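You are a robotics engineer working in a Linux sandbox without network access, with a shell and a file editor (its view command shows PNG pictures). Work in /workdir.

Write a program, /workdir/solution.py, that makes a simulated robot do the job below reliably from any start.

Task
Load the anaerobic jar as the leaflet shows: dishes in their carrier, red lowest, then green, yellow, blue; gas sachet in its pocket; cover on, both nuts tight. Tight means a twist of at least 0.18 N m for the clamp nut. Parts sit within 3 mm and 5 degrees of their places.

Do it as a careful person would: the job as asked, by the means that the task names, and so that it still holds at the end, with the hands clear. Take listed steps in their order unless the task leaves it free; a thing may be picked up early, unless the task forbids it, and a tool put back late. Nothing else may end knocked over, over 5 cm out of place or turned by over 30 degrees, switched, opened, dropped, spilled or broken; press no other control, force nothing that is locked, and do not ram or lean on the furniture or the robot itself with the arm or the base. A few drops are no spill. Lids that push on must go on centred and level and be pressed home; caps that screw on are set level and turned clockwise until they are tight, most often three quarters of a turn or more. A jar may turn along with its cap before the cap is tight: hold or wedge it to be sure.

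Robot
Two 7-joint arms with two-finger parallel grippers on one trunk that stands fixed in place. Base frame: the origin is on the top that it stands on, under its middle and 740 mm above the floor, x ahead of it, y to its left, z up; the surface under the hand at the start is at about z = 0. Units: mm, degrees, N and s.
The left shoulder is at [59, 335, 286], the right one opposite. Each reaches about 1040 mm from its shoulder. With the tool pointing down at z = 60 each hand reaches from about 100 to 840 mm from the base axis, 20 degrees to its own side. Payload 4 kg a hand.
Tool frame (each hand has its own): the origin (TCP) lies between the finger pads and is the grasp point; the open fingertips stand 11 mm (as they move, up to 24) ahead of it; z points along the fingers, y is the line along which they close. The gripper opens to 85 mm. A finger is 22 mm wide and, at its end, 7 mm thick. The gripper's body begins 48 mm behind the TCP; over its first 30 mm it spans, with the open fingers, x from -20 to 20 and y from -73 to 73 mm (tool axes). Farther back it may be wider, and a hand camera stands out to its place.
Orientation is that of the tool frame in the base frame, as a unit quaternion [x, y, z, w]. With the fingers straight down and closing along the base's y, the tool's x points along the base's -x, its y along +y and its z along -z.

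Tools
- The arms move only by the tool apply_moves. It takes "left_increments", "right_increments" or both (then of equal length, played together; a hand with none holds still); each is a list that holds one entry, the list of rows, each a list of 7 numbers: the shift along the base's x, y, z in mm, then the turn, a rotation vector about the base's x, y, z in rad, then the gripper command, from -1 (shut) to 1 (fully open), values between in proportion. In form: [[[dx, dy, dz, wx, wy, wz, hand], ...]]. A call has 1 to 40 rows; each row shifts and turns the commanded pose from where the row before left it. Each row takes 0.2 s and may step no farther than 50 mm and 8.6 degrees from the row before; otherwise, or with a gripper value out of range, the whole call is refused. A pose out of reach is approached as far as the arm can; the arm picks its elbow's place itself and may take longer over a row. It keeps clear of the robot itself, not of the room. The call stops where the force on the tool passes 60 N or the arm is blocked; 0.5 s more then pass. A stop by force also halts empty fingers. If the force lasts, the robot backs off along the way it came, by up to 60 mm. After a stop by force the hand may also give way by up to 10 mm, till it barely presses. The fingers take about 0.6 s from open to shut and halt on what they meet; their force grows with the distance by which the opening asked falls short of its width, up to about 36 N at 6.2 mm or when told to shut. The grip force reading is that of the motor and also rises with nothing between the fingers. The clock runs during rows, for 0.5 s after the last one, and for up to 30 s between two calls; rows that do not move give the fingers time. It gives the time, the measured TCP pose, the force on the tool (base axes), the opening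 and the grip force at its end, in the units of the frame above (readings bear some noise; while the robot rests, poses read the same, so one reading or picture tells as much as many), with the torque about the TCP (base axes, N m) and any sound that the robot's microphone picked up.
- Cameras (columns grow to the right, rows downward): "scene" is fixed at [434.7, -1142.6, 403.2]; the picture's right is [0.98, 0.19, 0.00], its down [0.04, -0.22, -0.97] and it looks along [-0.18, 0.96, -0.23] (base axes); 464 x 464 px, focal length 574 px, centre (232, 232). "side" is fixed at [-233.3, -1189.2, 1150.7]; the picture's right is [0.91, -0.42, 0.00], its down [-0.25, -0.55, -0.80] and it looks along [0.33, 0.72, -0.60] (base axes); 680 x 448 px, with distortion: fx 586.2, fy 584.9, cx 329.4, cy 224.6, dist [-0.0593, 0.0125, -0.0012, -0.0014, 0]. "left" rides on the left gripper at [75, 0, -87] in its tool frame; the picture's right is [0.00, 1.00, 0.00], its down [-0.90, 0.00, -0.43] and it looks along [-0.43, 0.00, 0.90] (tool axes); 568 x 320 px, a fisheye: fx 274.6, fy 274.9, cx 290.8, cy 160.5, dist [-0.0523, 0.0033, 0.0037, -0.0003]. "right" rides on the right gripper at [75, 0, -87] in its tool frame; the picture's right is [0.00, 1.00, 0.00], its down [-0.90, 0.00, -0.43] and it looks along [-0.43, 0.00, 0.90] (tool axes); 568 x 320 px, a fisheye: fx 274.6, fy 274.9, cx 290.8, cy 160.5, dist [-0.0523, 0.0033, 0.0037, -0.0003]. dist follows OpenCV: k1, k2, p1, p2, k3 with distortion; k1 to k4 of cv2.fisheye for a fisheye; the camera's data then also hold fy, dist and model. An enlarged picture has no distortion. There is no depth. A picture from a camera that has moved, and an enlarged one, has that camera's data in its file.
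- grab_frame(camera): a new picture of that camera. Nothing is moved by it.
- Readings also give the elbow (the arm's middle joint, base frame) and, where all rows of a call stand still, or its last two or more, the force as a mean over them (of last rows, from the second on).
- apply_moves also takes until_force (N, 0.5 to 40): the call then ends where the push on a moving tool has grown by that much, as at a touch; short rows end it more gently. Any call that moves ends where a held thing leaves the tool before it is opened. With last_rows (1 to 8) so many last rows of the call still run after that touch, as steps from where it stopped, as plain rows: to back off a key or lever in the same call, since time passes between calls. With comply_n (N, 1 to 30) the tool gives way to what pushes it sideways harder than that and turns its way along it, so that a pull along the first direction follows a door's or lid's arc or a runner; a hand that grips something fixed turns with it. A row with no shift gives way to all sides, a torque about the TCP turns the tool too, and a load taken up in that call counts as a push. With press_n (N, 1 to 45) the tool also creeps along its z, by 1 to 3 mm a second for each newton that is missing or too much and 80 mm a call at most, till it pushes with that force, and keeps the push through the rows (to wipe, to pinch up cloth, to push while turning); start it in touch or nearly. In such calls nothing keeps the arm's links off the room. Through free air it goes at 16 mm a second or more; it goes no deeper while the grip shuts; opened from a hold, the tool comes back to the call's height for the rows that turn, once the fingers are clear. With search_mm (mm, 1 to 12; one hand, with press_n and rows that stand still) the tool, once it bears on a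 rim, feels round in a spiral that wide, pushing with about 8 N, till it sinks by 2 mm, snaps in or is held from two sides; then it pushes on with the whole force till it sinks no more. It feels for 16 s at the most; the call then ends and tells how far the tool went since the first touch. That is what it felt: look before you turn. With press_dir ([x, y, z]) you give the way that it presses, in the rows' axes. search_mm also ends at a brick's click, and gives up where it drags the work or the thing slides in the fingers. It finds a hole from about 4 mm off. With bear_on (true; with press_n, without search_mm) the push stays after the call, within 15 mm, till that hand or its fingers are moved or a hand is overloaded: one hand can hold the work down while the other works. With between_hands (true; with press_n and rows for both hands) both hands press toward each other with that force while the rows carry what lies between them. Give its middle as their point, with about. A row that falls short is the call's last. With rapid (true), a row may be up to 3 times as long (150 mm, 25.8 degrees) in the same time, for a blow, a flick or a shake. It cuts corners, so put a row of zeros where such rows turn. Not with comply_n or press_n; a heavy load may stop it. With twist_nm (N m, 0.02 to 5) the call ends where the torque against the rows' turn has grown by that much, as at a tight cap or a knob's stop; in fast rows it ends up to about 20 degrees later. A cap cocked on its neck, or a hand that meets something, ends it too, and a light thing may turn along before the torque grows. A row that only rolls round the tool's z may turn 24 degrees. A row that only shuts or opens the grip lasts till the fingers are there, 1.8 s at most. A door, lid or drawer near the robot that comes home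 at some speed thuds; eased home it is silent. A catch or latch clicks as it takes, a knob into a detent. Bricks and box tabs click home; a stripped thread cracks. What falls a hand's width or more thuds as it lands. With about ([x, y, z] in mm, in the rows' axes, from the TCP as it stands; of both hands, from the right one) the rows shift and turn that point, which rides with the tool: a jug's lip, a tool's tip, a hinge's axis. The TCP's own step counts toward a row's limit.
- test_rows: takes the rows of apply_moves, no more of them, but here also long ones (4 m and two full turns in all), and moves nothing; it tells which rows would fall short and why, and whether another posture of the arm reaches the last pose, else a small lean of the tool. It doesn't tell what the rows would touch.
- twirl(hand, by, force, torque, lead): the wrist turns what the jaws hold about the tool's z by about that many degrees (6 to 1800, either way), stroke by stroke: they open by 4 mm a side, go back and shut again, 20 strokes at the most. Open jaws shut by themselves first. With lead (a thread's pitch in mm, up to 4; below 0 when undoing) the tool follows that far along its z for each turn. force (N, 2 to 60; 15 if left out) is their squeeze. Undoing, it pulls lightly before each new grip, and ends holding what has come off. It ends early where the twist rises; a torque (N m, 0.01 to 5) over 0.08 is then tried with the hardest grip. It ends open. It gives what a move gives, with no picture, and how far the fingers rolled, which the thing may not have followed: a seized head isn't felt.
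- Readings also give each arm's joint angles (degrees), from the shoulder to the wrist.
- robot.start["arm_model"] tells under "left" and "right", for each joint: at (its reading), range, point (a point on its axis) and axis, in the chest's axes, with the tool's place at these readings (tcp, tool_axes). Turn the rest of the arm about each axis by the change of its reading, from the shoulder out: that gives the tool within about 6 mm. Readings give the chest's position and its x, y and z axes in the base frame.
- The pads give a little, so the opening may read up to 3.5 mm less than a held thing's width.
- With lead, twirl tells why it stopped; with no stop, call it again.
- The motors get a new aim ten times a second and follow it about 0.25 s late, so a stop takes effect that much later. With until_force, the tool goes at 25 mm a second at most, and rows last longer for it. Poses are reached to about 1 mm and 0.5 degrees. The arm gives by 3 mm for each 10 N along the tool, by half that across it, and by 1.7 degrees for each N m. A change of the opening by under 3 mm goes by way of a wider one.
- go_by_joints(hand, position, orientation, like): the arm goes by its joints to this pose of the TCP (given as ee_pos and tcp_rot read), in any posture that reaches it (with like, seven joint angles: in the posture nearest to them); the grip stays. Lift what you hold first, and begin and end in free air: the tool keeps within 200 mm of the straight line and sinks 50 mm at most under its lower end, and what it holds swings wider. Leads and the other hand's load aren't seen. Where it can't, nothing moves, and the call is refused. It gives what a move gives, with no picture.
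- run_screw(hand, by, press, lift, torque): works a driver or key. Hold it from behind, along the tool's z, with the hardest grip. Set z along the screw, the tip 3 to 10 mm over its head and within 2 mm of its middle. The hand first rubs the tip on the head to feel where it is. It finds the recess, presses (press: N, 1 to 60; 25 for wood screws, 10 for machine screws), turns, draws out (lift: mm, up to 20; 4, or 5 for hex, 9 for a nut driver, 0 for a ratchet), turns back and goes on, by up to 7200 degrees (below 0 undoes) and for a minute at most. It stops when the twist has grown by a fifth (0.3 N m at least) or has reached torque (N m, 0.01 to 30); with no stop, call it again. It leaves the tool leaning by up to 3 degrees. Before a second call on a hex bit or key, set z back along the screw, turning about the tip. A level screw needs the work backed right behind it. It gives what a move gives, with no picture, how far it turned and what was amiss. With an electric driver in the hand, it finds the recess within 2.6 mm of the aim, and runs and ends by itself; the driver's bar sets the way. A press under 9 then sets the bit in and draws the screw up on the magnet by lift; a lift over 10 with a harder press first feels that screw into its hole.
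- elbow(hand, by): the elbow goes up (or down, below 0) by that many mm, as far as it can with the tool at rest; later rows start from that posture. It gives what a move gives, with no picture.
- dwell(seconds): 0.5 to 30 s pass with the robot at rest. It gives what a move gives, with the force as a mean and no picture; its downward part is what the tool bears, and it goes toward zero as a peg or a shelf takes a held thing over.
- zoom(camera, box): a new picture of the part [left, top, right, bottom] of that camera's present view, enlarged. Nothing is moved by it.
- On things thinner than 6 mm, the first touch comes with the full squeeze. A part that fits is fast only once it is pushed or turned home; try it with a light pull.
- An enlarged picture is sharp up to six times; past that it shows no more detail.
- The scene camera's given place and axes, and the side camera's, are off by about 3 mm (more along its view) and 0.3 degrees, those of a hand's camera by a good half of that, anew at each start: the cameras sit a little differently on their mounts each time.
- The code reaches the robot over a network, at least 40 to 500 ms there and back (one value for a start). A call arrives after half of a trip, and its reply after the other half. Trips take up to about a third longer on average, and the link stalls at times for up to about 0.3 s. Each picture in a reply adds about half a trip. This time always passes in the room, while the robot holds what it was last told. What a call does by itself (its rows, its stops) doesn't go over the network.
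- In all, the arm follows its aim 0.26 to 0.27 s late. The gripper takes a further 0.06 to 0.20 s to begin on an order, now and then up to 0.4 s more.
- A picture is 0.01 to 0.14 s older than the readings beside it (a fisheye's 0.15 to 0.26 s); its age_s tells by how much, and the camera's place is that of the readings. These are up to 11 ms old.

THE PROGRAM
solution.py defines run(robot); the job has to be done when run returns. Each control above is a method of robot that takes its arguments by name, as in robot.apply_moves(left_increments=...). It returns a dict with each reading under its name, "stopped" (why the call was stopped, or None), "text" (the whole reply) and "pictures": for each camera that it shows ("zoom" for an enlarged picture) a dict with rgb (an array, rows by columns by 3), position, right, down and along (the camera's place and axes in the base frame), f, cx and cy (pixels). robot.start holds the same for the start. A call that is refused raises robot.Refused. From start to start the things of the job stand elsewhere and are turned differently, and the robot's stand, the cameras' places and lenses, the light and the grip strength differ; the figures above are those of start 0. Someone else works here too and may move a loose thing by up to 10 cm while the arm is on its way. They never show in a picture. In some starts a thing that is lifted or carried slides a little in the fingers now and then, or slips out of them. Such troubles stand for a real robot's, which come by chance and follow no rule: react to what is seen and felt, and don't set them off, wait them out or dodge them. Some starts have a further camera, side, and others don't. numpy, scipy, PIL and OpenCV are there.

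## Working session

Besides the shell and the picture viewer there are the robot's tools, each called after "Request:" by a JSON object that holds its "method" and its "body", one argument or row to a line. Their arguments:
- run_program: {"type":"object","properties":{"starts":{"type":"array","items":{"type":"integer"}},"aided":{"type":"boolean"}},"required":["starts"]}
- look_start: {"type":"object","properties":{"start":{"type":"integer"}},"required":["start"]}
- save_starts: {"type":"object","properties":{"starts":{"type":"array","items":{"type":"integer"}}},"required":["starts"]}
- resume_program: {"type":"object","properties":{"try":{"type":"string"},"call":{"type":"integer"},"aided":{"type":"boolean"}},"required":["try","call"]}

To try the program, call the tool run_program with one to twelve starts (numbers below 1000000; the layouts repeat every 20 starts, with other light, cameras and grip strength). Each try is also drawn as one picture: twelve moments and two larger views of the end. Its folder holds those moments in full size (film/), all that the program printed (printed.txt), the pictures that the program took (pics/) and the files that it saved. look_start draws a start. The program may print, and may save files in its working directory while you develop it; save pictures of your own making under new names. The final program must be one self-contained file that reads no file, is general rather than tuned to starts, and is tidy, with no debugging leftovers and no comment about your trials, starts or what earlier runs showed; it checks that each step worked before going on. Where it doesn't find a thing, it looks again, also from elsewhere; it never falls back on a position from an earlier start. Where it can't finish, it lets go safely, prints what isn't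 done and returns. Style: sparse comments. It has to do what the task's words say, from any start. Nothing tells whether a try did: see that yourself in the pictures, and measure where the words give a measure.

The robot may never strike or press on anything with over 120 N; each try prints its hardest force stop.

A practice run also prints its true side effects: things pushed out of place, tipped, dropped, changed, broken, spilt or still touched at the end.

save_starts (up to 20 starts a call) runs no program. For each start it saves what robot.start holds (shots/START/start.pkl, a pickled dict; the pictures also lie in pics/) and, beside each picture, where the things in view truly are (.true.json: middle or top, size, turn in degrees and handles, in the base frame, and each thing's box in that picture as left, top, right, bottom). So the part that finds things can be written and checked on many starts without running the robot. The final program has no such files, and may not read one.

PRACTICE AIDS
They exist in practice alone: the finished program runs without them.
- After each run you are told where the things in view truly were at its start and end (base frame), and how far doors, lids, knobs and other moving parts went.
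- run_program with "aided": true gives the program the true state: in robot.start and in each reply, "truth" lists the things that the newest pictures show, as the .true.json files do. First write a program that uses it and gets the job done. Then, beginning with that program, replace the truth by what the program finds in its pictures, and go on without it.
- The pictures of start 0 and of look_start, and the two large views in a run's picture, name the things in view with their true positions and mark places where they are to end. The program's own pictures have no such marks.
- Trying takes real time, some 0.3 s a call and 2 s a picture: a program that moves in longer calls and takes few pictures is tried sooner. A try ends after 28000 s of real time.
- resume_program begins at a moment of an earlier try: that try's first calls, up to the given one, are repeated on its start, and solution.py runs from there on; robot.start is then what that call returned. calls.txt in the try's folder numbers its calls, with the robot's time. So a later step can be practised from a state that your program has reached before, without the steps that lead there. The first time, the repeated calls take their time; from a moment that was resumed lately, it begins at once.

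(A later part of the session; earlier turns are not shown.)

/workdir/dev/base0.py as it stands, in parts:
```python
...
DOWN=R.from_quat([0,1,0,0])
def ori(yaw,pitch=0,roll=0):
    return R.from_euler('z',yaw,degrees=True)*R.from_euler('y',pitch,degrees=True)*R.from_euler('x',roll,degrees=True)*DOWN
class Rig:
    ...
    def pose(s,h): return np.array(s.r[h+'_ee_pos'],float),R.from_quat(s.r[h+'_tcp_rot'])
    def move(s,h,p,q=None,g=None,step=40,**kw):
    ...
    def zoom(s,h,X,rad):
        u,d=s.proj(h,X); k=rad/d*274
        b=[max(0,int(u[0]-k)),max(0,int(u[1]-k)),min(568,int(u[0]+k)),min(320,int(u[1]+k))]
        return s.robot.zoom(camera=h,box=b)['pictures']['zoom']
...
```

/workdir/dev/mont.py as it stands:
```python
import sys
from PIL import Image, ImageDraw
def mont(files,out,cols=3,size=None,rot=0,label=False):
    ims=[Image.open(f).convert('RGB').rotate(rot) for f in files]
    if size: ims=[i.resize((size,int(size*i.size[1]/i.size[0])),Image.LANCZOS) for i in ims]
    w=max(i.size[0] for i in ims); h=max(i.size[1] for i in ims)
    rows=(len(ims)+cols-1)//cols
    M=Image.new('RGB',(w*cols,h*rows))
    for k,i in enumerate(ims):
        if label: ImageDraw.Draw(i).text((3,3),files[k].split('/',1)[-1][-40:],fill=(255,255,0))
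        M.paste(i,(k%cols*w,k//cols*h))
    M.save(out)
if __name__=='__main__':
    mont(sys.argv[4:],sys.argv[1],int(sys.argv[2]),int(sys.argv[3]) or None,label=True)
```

View /workdir/pics/m.png

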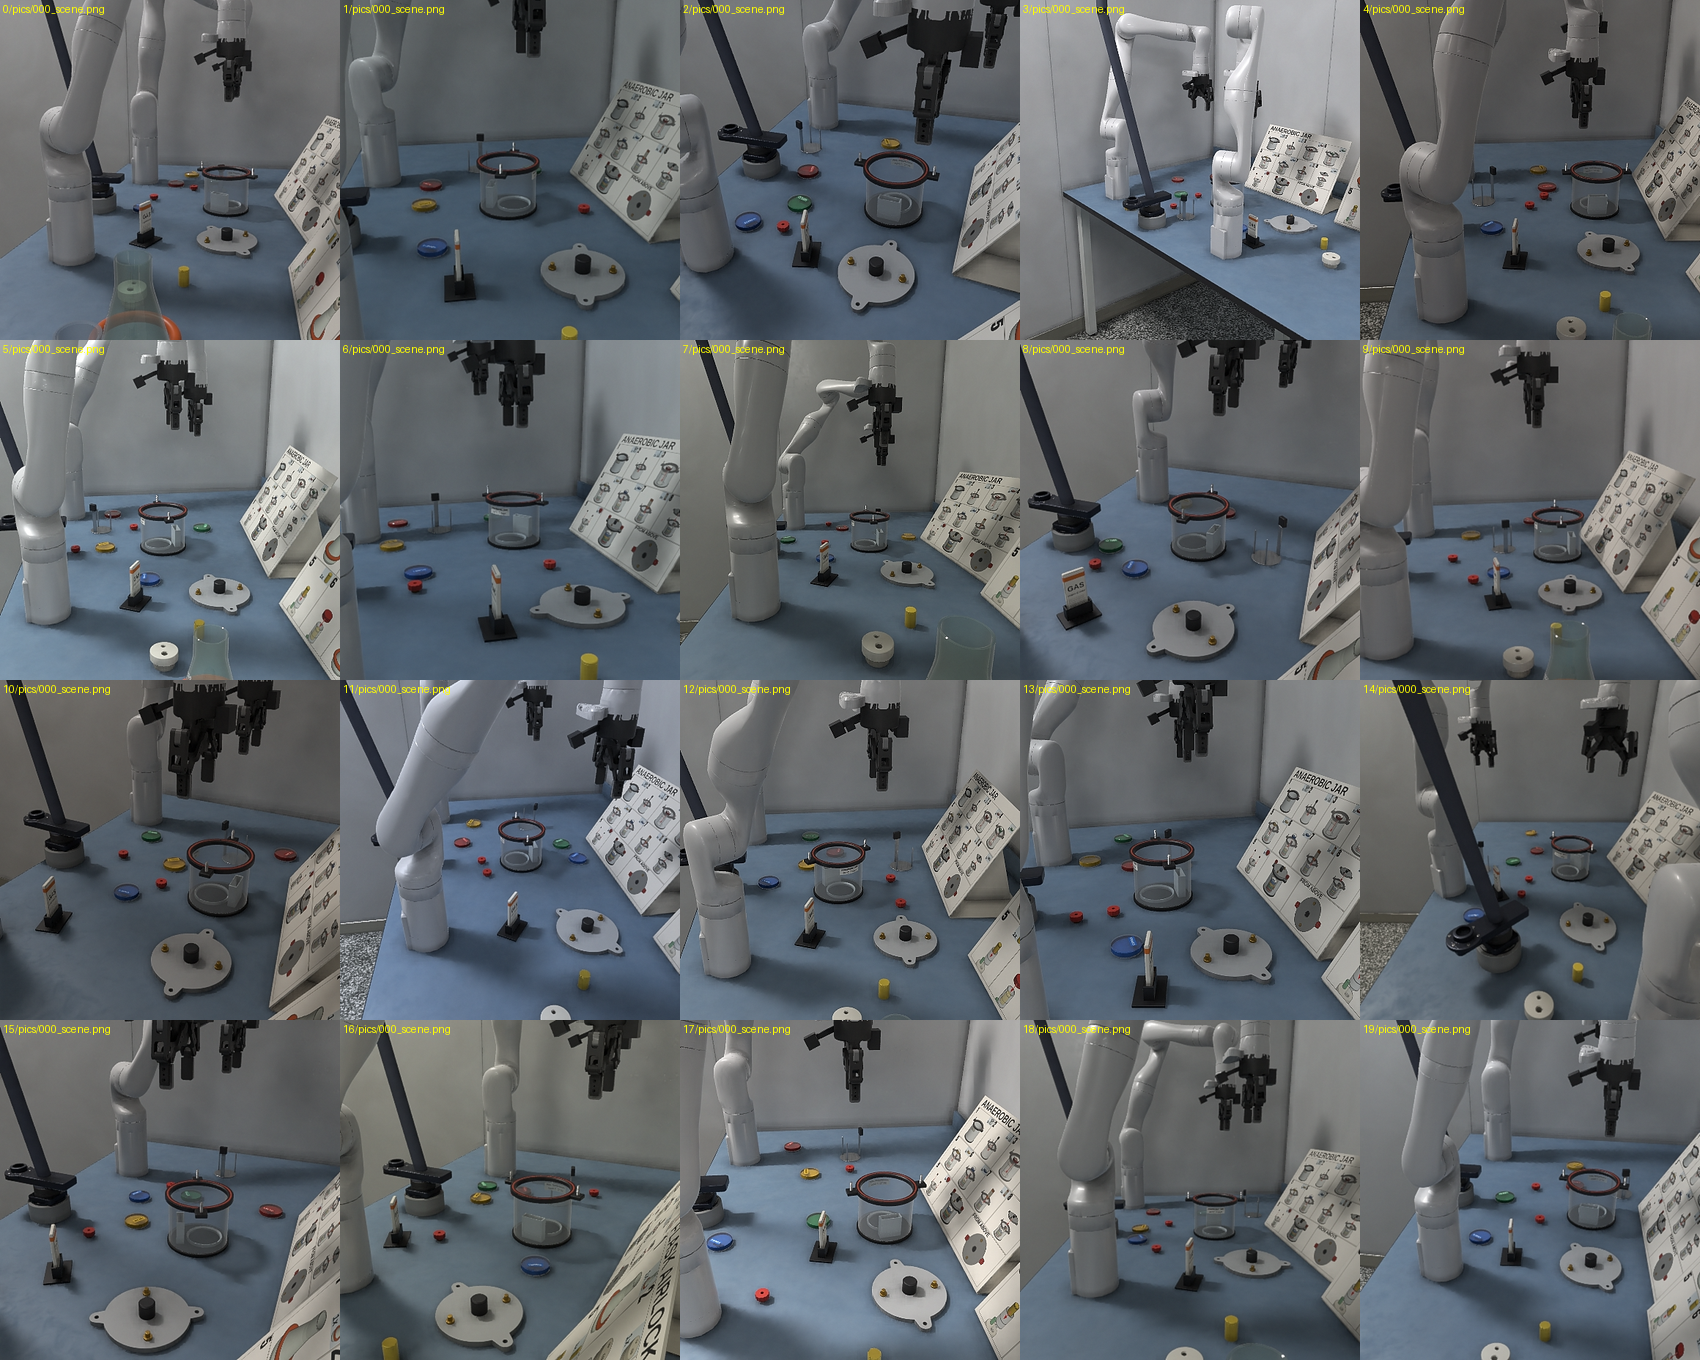

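View /workdir/pics/m2.png

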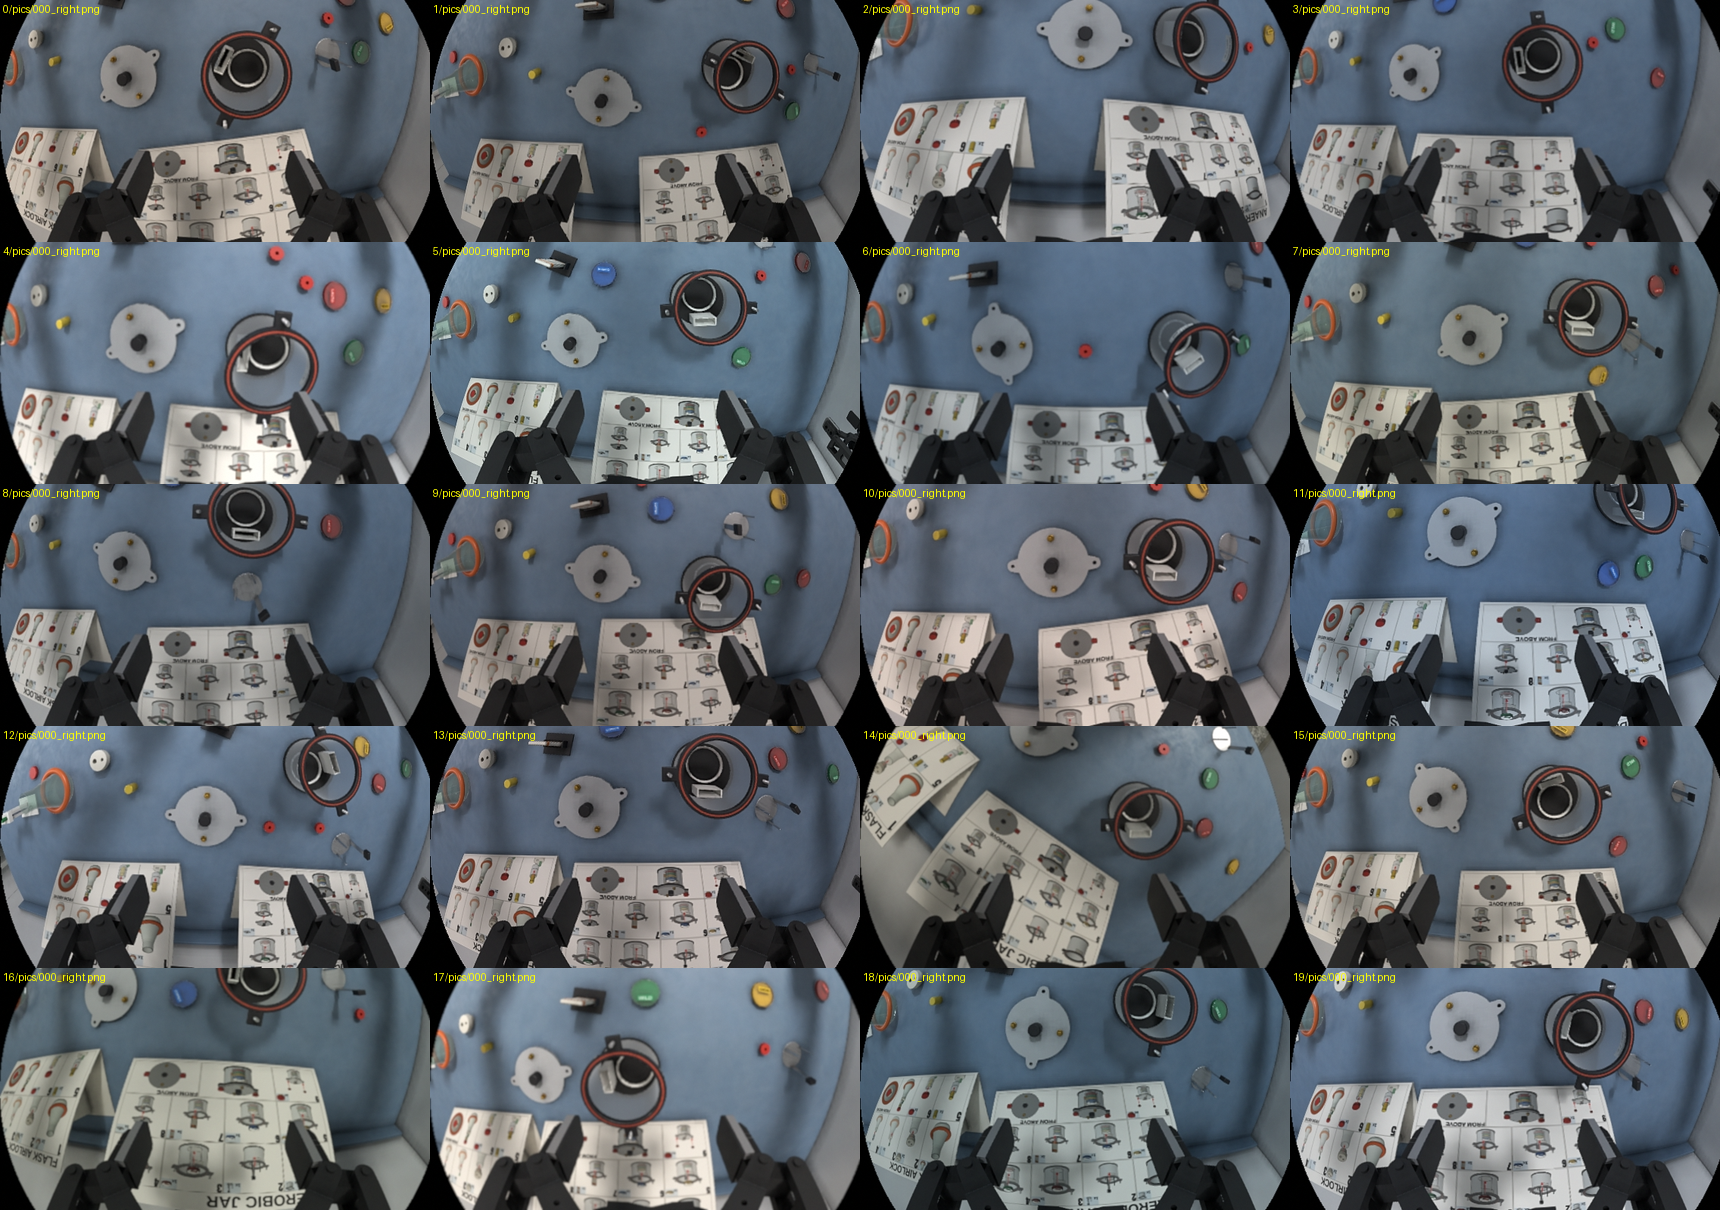

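```bash
cd /workdir; cat dev/base0.py > solution.py; cat >> solution.py <<'E'
import time
def run(robot):
    g=Rig(robot)
    def rows(h,rs,**kw):
        g.r=robot.apply_moves(**{h+'_increments':[[list(map(float,x)) for x in rs]]},**kw)
        p,q=g.pose(h); print('  ',len(rs),np.round(np.sum(rs,0)[:6],3),'->',p,np.round(np.degrees((q*DOWN.inv()).as_rotvec()),2),g.r['time'],g.r[h+'_width'],g.r[h+'_grasp_force']); 
    def zs(X,rad,cam='scene'):
        p=robot.start['pictures'][cam]; d=np.array(X)-p['position']; z=d@p['along']
        u=p['cx']+p['f']*(d@p['right'])/z; v=p['cy']+p['f']*(d@p['down'])/z; k=rad/z*p['f']
        robot.zoom(camera=cam,box=[int(u-k),int(v-k),int(u+k),int(v+k)])
    h='right'
    rows(h,[[0,-50,-10,0,0,0,1]]*8)
    for i in range(3): rows(h,[[0,0,0,0,0,0,1]])
    for i in range(5): rows(h,[[0.3,0,0,0,0,0,1]])
    for i in range(5): rows(h,[[-0.3,0,0,0,0,0,1]])
    for i in range(4): rows(h,[[0,0.3,0,0,0,0,1]])
    for i in range(4): rows(h,[[0,-0.3,0,0,0,0,1]])
    for i in range(3): rows(h,[[0,0,0,0,0,0.003,1]])
    for i in range(3): rows(h,[[0,0,0,0,0,-0.003,1]])
    for i in range(3): rows(h,[[0,0,0,0.003,0,0,1]])
    for i in range(3): rows(h,[[0,0,0,-0.003,0,0,1]])
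    g.move(h,[400,-400,250],ori(190-180+0),g=0.35)
    rows(h,[[0,0,0,0,0,0,0.35]]*2)
    zs([400,-400,350],140)
    g.move(h,[400,-400,250],ori(-80))
    rows(h,[[0,0,0,0,0,0,0.35]]*2)
    zs([400,-400,350],140)
    for v in (0,-0.5,-0.8,-1,1): rows(h,[[0,0,0,0,0,0,v]])
    p,q=g.pose(h)
    for d in ([-250,0,-200],[-200,700,-220],[-250,830,-220],[-330,400,-220]):
        t=time.time()
        r=robot.test_rows(right_increments=[[[*map(float,d),0,0,0,1]]]); print(d,r['text'],[k for k in r],time.time()-t)
E
```

```text
(no output)
```

Request:
{"method": "run_program", "body": {
  "starts": [0],
  "aided": true
}}

```text
start 0: the program crashed; ended at 0 s after 1 calls; force stops 0; side effects: none; picture: runs/005_start0/film.png
truly, at the start (base frame, mm): anaerobic jar middle [371.0, 59.0, 69.0], turned 155.0 degrees; dish carrier middle [332.0, 256.0, 50.0], turned -156.0 degrees; culture dish middle [179.0, 298.0, 8.0], turned -133.0 degrees; culture dish middle [314.0, 355.0, 8.0], turned -22.0 degrees; culture dish middle [216.0, 447.0, 8.0], turned 126.0 degrees; culture dish middle [129.0, 10.0, 8.0], turned -147.0 degrees; gas sachet middle [197.0, -218.0, 53.0], turned -112.0 degrees; jar cover middle [389.0, -190.0, 18.0], turned -58.0 degrees; clamp nut middle [251.0, 247.0, 9.0], turned -98.0 degrees; clamp nut middle [140.0, 117.0, 9.0], turned 98.0 degrees; jar leaflet middle [645.0, 28.0, 133.0], turned -82.0 degrees; sachet stand middle [197.0, -218.0, 15.0], turned -112.0 degrees
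truly, at the end (base frame, mm): anaerobic jar middle [371.0, 59.0, 69.0], turned 155.0 degrees; dish carrier middle [332.0, 256.0, 50.0], turned -156.0 degrees; culture dish middle [179.0, 298.0, 8.0], turned -133.0 degrees; culture dish middle [314.0, 355.0, 8.0], turned -22.0 degrees; culture dish middle [216.0, 447.0, 8.0], turned 126.0 degrees; culture dish middle [129.0, 10.0, 8.0], turned -147.0 degrees; gas sachet middle [197.0, -218.0, 53.0], turned -112.0 degrees; jar cover middle [389.0, -190.0, 18.0], turned -58.0 degrees; clamp nut middle [251.0, 247.0, 9.0], turned -98.0 degrees; clamp nut middle [140.0, 117.0, 9.0], turned 98.0 degrees; jar leaflet middle [645.0, 28.0, 133.0], turned -82.0 degrees; sachet stand middle [197.0, -218.0, 15.0], turned -112.0 degrees
Traceback (most recent call last):
  File "solution.py", line 49, in run
    rows(h,[[0,-50,-10,0,0,0,1]]*8)
    ~~~~^^^^^^^^^^^^^^^^^^^^^^^^^^^
  File "solution.py", line 42, in rows
    g.r=robot.apply_moves(**{h+'_increments':[[list(map(float,x)) for x in rs]]},**kw)
        ~~~~~~~~~~~~~~~~~^^^^^^^^^^^^^^^^^^^^^^^^^^^^^^^^^^^^^^^^^^^^^^^^^^^^^^^^^^^^^
Refused: row 1 steps farther than a row can; nothing moved
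```

```bash
cd /workdir; cat runs/005_start0/printed.txt | cut -c1-400; python3 dev/mont.py pics/m.png 2 700 runs/005_start0/pics/*zoom.png
```

```text
Traceback (most recent call last):
  File "solution.py", line 49, in run
    rows(h,[[0,-50,-10,0,0,0,1]]*8)
    ~~~~^^^^^^^^^^^^^^^^^^^^^^^^^^^
  File "solution.py", line 42, in rows
    g.r=robot.apply_moves(**{h+'_increments':[[list(map(float,x)) for x in rs]]},**kw)
        ~~~~~~~~~~~~~~~~~^^^^^^^^^^^^^^^^^^^^^^^^^^^^^^^^^^^^^^^^^^^^^^^^^^^^^^^^^^^^^
Refused: row 1 steps farther than a row can; nothing movedTraceback (most recent call last):
  File "/workdir/dev/mont.py", line 14, in <module>
    mont(sys.argv[4:],sys.argv[1],int(sys.argv[2]),int(sys.argv[3]) or None,label=True)
    ~~~~^^^^^^^^^^^^^^^^^^^^^^^^^^^^^^^^^^^^^^^^^^^^^^^^^^^^^^^^^^^^^^^^^^^^^^^^^^^^^^^
  File "/workdir/dev/mont.py", line 4, in mont
    ims=[Image.open(f).convert('RGB').rotate(rot) for f in files]
         ~~~~~~~~~~^^^
    fp = builtins.open(filename, "rb")
FileNotFoundError: [Errno 2] No such file or directory: 'runs/005_start0/pics/*zoom.png'
```

View /workdir/pics/m.png

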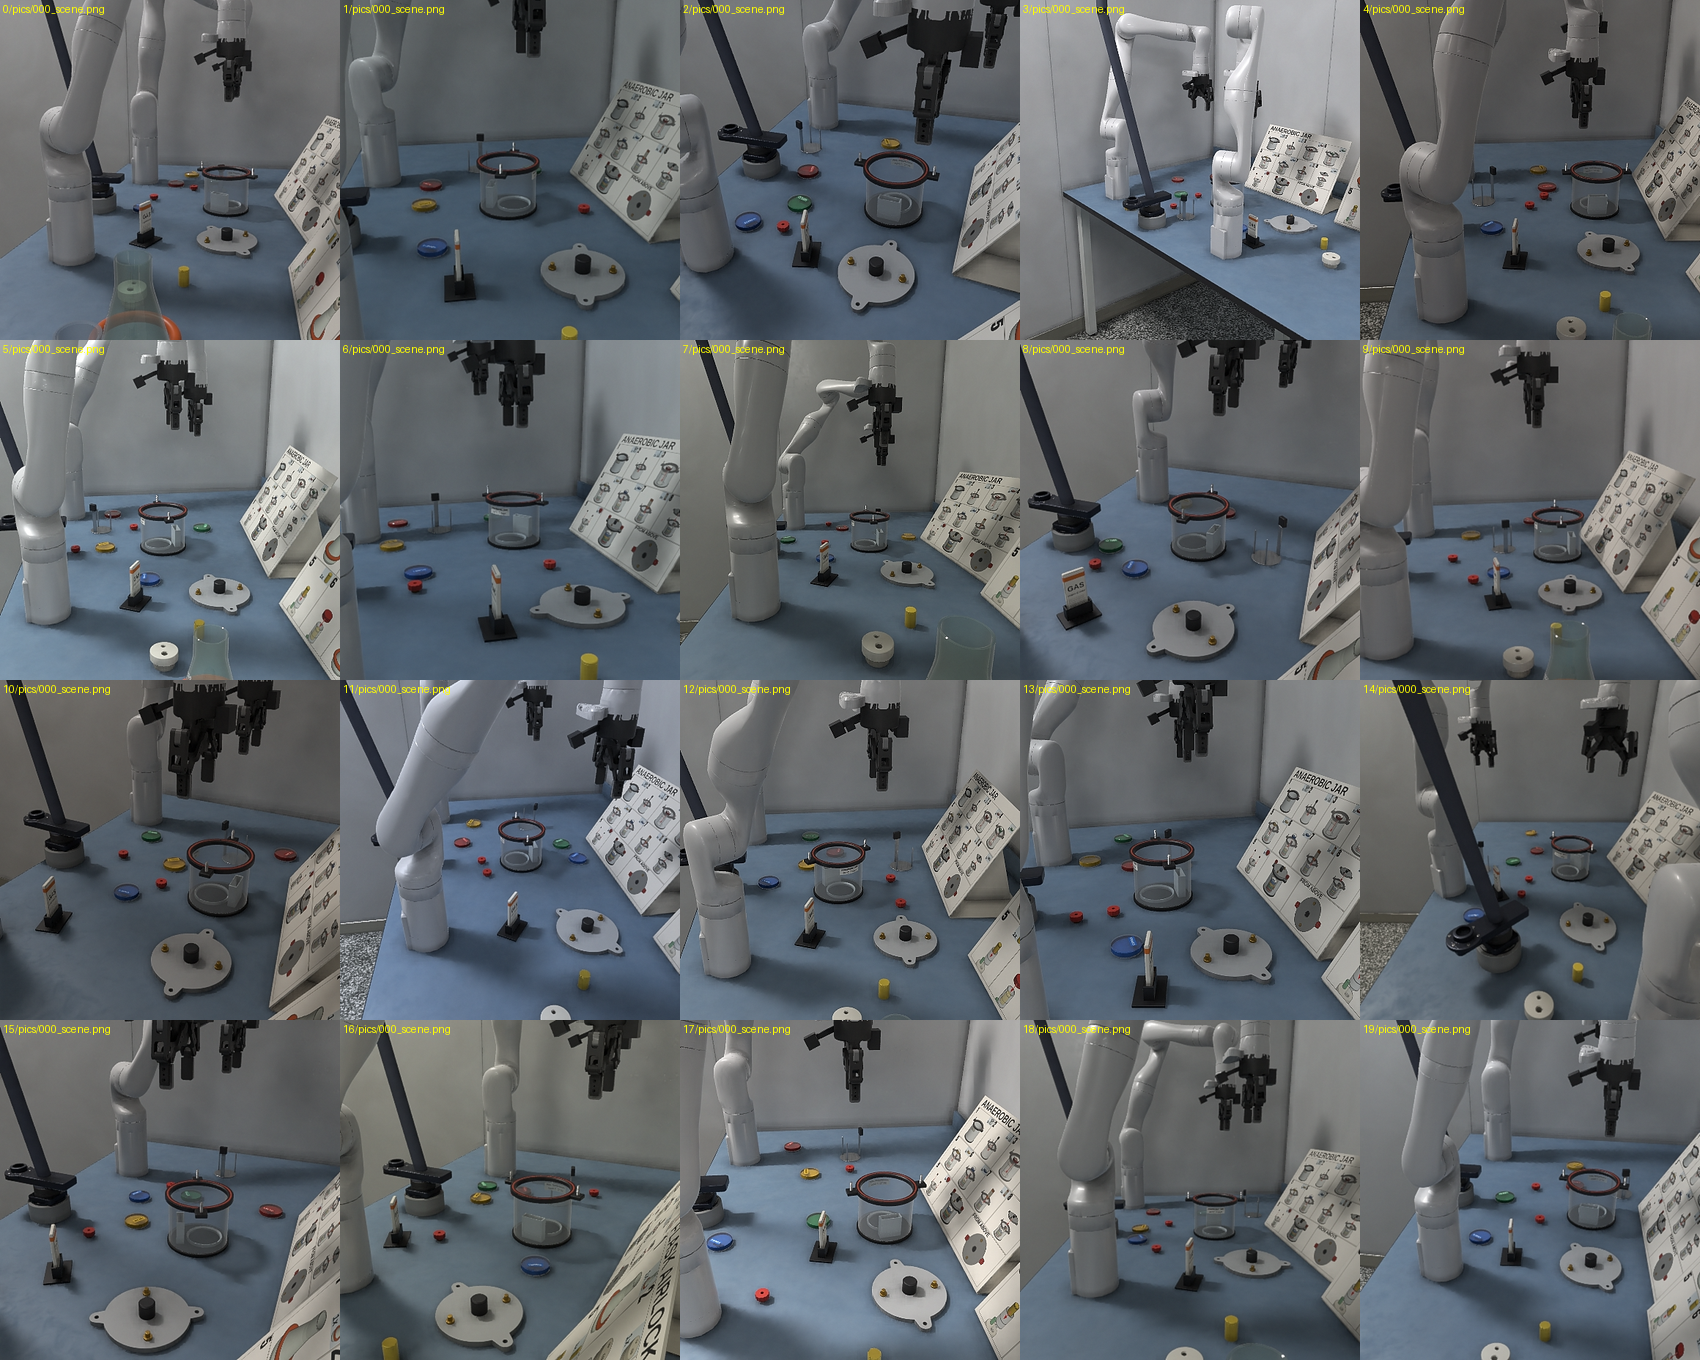

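```bash
cd /workdir; sed -i 's/\[\[0,-50,-10,0,0,0,1\]\]\*8/[[0,-40,-8,0,0,0,1]]*10/' solution.py
```

```text
(no output)
```

Request:
{"method": "run_program", "body": {
  "starts": [0],
  "aided": true
}}

```text
start 0: the program ran to its end; ended at 48 s after 49 calls; force stops 0; side effects: none; picture: runs/006_start0/film.png
truly, at the start (base frame, mm): anaerobic jar middle [371.0, 59.0, 69.0], turned 155.0 degrees; dish carrier middle [332.0, 256.0, 50.0], turned -156.0 degrees; culture dish middle [179.0, 298.0, 8.0], turned -133.0 degrees; culture dish middle [314.0, 355.0, 8.0], turned -22.0 degrees; culture dish middle [216.0, 447.0, 8.0], turned 126.0 degrees; culture dish middle [129.0, 10.0, 8.0], turned -147.0 degrees; gas sachet middle [197.0, -218.0, 53.0], turned -112.0 degrees; jar cover middle [389.0, -190.0, 18.0], turned -58.0 degrees; clamp nut middle [251.0, 247.0, 9.0], turned -98.0 degrees; clamp nut middle [140.0, 117.0, 9.0], turned 98.0 degrees; jar leaflet middle [645.0, 28.0, 133.0], turned -82.0 degrees; sachet stand middle [197.0, -218.0, 15.0], turned -112.0 degrees
truly, at the end (base frame, mm): anaerobic jar middle [371.0, 59.0, 69.0], turned 155.0 degrees; dish carrier middle [332.0, 256.0, 50.0], turned -156.0 degrees; culture dish middle [179.0, 298.0, 8.0], turned -133.0 degrees; culture dish middle [314.0, 355.0, 8.0], turned -22.0 degrees; culture dish middle [216.0, 447.0, 8.0], turned 126.0 degrees; culture dish middle [129.0, 10.0, 8.0], turned -147.0 degrees; gas sachet middle [197.0, -218.0, 53.0], turned -112.0 degrees; jar cover middle [389.0, -190.0, 18.0], turned -58.0 degrees; clamp nut middle [251.0, 247.0, 9.0], turned -98.0 degrees; clamp nut middle [140.0, 117.0, 9.0], turned 98.0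 degrees; float bell middle [320.0, -410.0, 18.0], turned -90.0 degrees; silicone bung middle [240.0, -490.0, 16.0], turned -90.0 degrees; airlock leaflet middle [619.0, -520.0, 133.0], turned -90.0 degrees; fermentation flask middle [290.0, -650.0, 83.0], turned -90.0 degrees; sachet stand middle [197.0, -218.0, 15.0], turned -112.0 degrees
   1 [0.    0.    0.    0.003 0.    0.   ] -> [ 376.4 -383.1  254.7] [0.11 0.   0.  ] 29.5 85.2 0.0
   1 [0.    0.    0.    0.003 0.    0.   ] -> [ 375.5 -384.4  254.8] [0.57 0.   0.  ] 30.4 85.2 0.1
   1 [0.    0.    0.    0.003 0.    0.   ] -> [ 375.9 -383.9  254.7] [0.57 0.   0.  ] 31.3 85.2 0.0
   1 [ 0.     0.     0.    -0.003  0.     0.   ] -> [ 375.9 -383.9  254.6] [0.57 0.   0.  ] 32.1 85.2 0.1
   1 [ 0.     0.     0.    -0.003  0.     0.   ] -> [ 376.  -383.7  254.6] [0.11 0.   0.  ] 33.0 85.2 0.0
   1 [ 0.     0.     0.    -0.003  0.     0.   ] -> [ 375.9 -383.8  254.6] [ 0.11 -0.11  0.  ] 33.9 85.2 0.1
move right [ 400 -400  250] err [ 1.3  0.  -0.2] 0.15 None [-68.1, 34.2, -86.6, 105.9, 35.5, 75.0, 161.9] [0.6, 0.8, 0.4] 57.3
   2 [0. 0. 0. 0. 0. 0.] -> [ 400.9 -399.8  249.7] [-0.23  0.11 10.1 ] 36.1 57.3 0.1
move right [ 400 -400  250] err [-1.2 -0.8  0.7] 0.24 None [-60.0, 17.9, -61.0, 106.4, 17.3, 65.7, 92.8] [0.3, -0.9, -0.6] 57.3
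   2 [0. 0. 0. 0. 0. 0.] -> [ 398.8 -400.8  250.6] [ -0.12  -0.12 -80.18] 40.6 57.3 0.0
   1 [0 0 0 0 0 0] -> [ 398.8 -400.8  250.5] [ -0.12  -0.12 -80.18] 42.1 41.9 0.2
   1 [0. 0. 0. 0. 0. 0.] -> [ 398.8 -400.8  250.5] [ -0.12  -0.12 -80.18] 43.4 21.2 0.1
   1 [0. 0. 0. 0. 0. 0.] -> [ 398.8 -400.8  250.5] [ -0.12  -0.12 -80.18] 44.5 8.1 0.0
   1 [0 0 0 0 0 0] -> [ 398.8 -400.8  250.5] [ -0.12  -0.12 -80.18] 45.6 0.0 29.1
   1 [0 0 0 0 0 0] -> [ 398.8 -400.8  250.5] [ -0.12  -0.12 -80.18] 47.1 84.8 0.1
[-250, 0, -200] right hand would fall short: row 1 (row 1: joint 4 at its end (1 is at the shoulder); short by 113.0 mm and 0.0 degrees; no clear posture reaches the last pose from here; it does with the tool turned by [-5.0, 30.0, 0.0] degrees about the base axes) ['stopped', 'text', 'right hand would fall short', 'truth', 'pictures'] 0.3999052047729492
[-200, 700, -220] every row is in reach ['stopped', 'text', 'every row is in reach', 'truth', 'pictures'] 0.25536203384399414
[-250, 830, -220] right hand would fall short: row 1 (row 1: the arm would meet the robot's body; short by 133.0 mm and 0.0 degrees; no clear posture reaches the last pose from here) ['stopped', 'text', 'right hand would fall short', 'truth', 'pictures'] 1.1529607772827148
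[-330, 400, -220] right hand would fall short: row 1 (row 1: the arm would meet the robot's body; short by 47.0 mm and 0.0 degrees; no clear posture reaches the last pose from here) ['stopped', 'text', 'right hand would fall short', 'truth', 'pictures'] 0.7813351154327393
```

```bash
cd /workdir; cat runs/006_start0/printed.txt | cut -c1-400 | head -42; python3 dev/mont.py pics/m.png 2 700 runs/006_start0/pics/*zoom.png
```

```text
   10 [   0 -400  -80    0    0    0] -> [ 374.6 -382.6  253.9] [ 0.23 -0.11  0.  ] 4.5 85.2 0.1
   1 [0 0 0 0 0 0] -> [ 374.7 -383.1  253.8] [0.11 0.   0.  ] 5.4 85.2 0.0
   1 [0 0 0 0 0 0] -> [ 374.7 -383.1  253.8] [0.11 0.   0.  ] 6.3 85.2 0.0
   1 [0 0 0 0 0 0] -> [ 374.7 -383.1  253.8] [0.11 0.   0.  ] 7.2 85.2 0.0
   1 [0.3 0.  0.  0.  0.  0. ] -> [ 374.8 -383.8  254.1] [ 0.   -0.11  0.  ] 8.1 85.2 0.1
   1 [0.3 0.  0.  0.  0.  0. ] -> [ 375.8 -383.4  253.9] [0.11 0.   0.  ] 9.0 85.2 0.1
   1 [0.3 0.  0.  0.  0.  0. ] -> [ 375.8 -383.6  254.9] [0. 0. 0.] 9.9 85.2 0.0
   1 [0.3 0.  0.  0.  0.  0. ] -> [ 376.6 -384.1  254.6] [ 0.11 -0.11  0.  ] 10.8 85.2 0.1
   1 [0.3 0.  0.  0.  0.  0. ] -> [ 377.3 -383.6  254.8] [0.11 0.   0.  ] 11.7 85.2 0.2
   1 [-0.3  0.   0.   0.   0.   0. ] -> [ 376.4 -384.1  254.6] [ 0.11 -0.11  0.  ] 12.5 85.2 0.0
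   1 [-0.3  0.   0.   0.   0.   0. ] -> [ 376.2 -383.7  255. ] [ 0.   -0.11  0.  ] 13.4 85.2 0.1
   1 [-0.3  0.   0.   0.   0.   0. ] -> [ 376.3 -383.7  254.8] [ 0.11  0.   -0.11] 14.3 85.2 0.2
   1 [-0.3  0.   0.   0.   0.   0. ] -> [ 376.5 -383.8  254.8] [0.11 0.   0.  ] 15.2 85.2 0.0
   1 [-0.3  0.   0.   0.   0.   0. ] -> [ 376.3 -383.8  254.9] [0. 0. 0.] 16.1 85.2 0.0
   1 [0.  0.3 0.  0.  0.  0. ] -> [ 376.2 -383.7  254.9] [0.11 0.   0.  ] 17.0 85.2 0.2
   1 [0.  0.3 0.  0.  0.  0. ] -> [ 376.5 -384.1  255. ] [ 0.11 -0.11  0.  ] 17.9 85.2 0.0
   1 [0.  0.3 0.  0.  0.  0. ] -> [ 376.4 -384.1  255. ] [ 0.11 -0.11  0.  ] 18.8 85.2 0.1
   1 [0.  0.3 0.  0.  0.  0. ] -> [ 376.2 -383.   255. ] [0.11 0.   0.  ] 19.7 85.2 0.2
   1 [ 0.  -0.3  0.   0.   0.   0. ] -> [ 376.2 -383.2  255.1] [0.11 0.   0.  ] 20.6 85.2 0.0
   1 [ 0.  -0.3  0.   0.   0.   0. ] -> [ 376.3 -384.4  254.7] [0.11 0.   0.  ] 21.4 85.2 0.0
   1 [ 0.  -0.3  0.   0.   0.   0. ] -> [ 376.3 -384.3  254.7] [0.11 0.   0.  ] 22.3 85.2 0.1
   1 [ 0.  -0.3  0.   0.   0.   0. ] -> [ 375.5 -384.6  255. ] [ 0.11 -0.11  0.  ] 23.2 85.2 0.1
   1 [0.    0.    0.    0.    0.    0.003] -> [ 376.6 -384.1  255. ] [0.11 0.   0.  ] 24.1 85.2 0.0
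   1 [0.    0.    0.    0.    0.    0.003] -> [ 376.6 -384.2  255. ] [0.11 0.   0.46] 25.0 85.2 0.0
   1 [0.    0.    0.    0.    0.    0.003] -> [ 376.6 -384.2  254.9] [0.11 0.   0.46] 25.9 85.2 0.1
   1 [ 0.     0.     0.     0.     0.    -0.003] -> [ 376.6 -384.2  254.9] [0.11 0.   0.46] 26.8 85.2 0.0
   1 [ 0.     0.     0.     0.     0.    -0.003] -> [ 376.6 -384.2  254.9] [0.11 0.   0.  ] 27.7 85.2 0.0
   1 [ 0.     0.     0.     0.     0.    -0.003] -> [ 376.4 -383.   254.7] [0.11 0.   0.  ] 28.6 85.2 0.0
   1 [0.    0.    0.    0.003 0.    0.   ] -> [ 376.4 -383.1  254.7] [0.11 0.   0.  ] 29.5 85.2 0.0
   1 [0.    0.    0.    0.003 0.    0.   ] -> [ 375.5 -384.4  254.8] [0.57 0.   0.  ] 30.4 85.2 0.1
   1 [0.    0.    0.    0.003 0.    0.   ] -> [ 375.9 -383.9  254.7] [0.57 0.   0.  ] 31.3 85.2 0.0
   1 [ 0.     0.     0.    -0.003  0.     0.   ] -> [ 375.9 -383.9  254.6] [0.57 0.   0.  ] 32.1 85.2 0.1
   1 [ 0.     0.     0.    -0.003  0.     0.   ] -> [ 376.  -383.7  254.6] [0.11 0.   0.  ] 33.0 85.2 0.0
   1 [ 0.     0.     0.    -0.003  0.     0.   ] -> [ 375.9 -383.8  254.6] [ 0.11 -0.11  0.  ] 33.9 85.2 0.1
move right [ 400 -400  250] err [ 1.3  0.  -0.2] 0.15 None [-68.1, 34.2, -86.6, 105.9, 35.5, 75.0, 161.9] [0.6, 0.8, 0.4] 57.3
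   2 [0. 0. 0. 0. 0. 0.] -> [ 400.9 -399.8  249.7] [-0.23  0.11 10.1 ] 36.1 57.3 0.1
move right [ 400 -400  250] err [-1.2 -0.8  0.7] 0.24 None [-60.0, 17.9, -61.0, 106.4, 17.3, 65.7, 92.8] [0.3, -0.9, -0.6] 57.3
   2 [0. 0. 0. 0. 0. 0.] -> [ 398.8 -400.8  250.6] [ -0.12  -0.12 -80.18] 40.6 57.3 0.0
   1 [0 0 0 0 0 0] -> [ 398.8 -400.8  250.5] [ -0.12  -0.12 -80.18] 42.1 41.9 0.2
   1 [0. 0. 0. 0. 0. 0.] -> [ 398.8 -400.8  250.5] [ -0.12  -0.12 -80.18] 43.4 21.2 0.1
   1 [0. 0. 0. 0. 0. 0.] -> [ 398.8 -400.8  250.5] [ -0.12  -0.12 -80.18] 44.5 8.1 0.0
   1 [0 0 0 0 0 0] -> [ 398.8 -400.8  250.5] [ -0.12  -0.12 -80.18] 45.6 0.0 29.1
```

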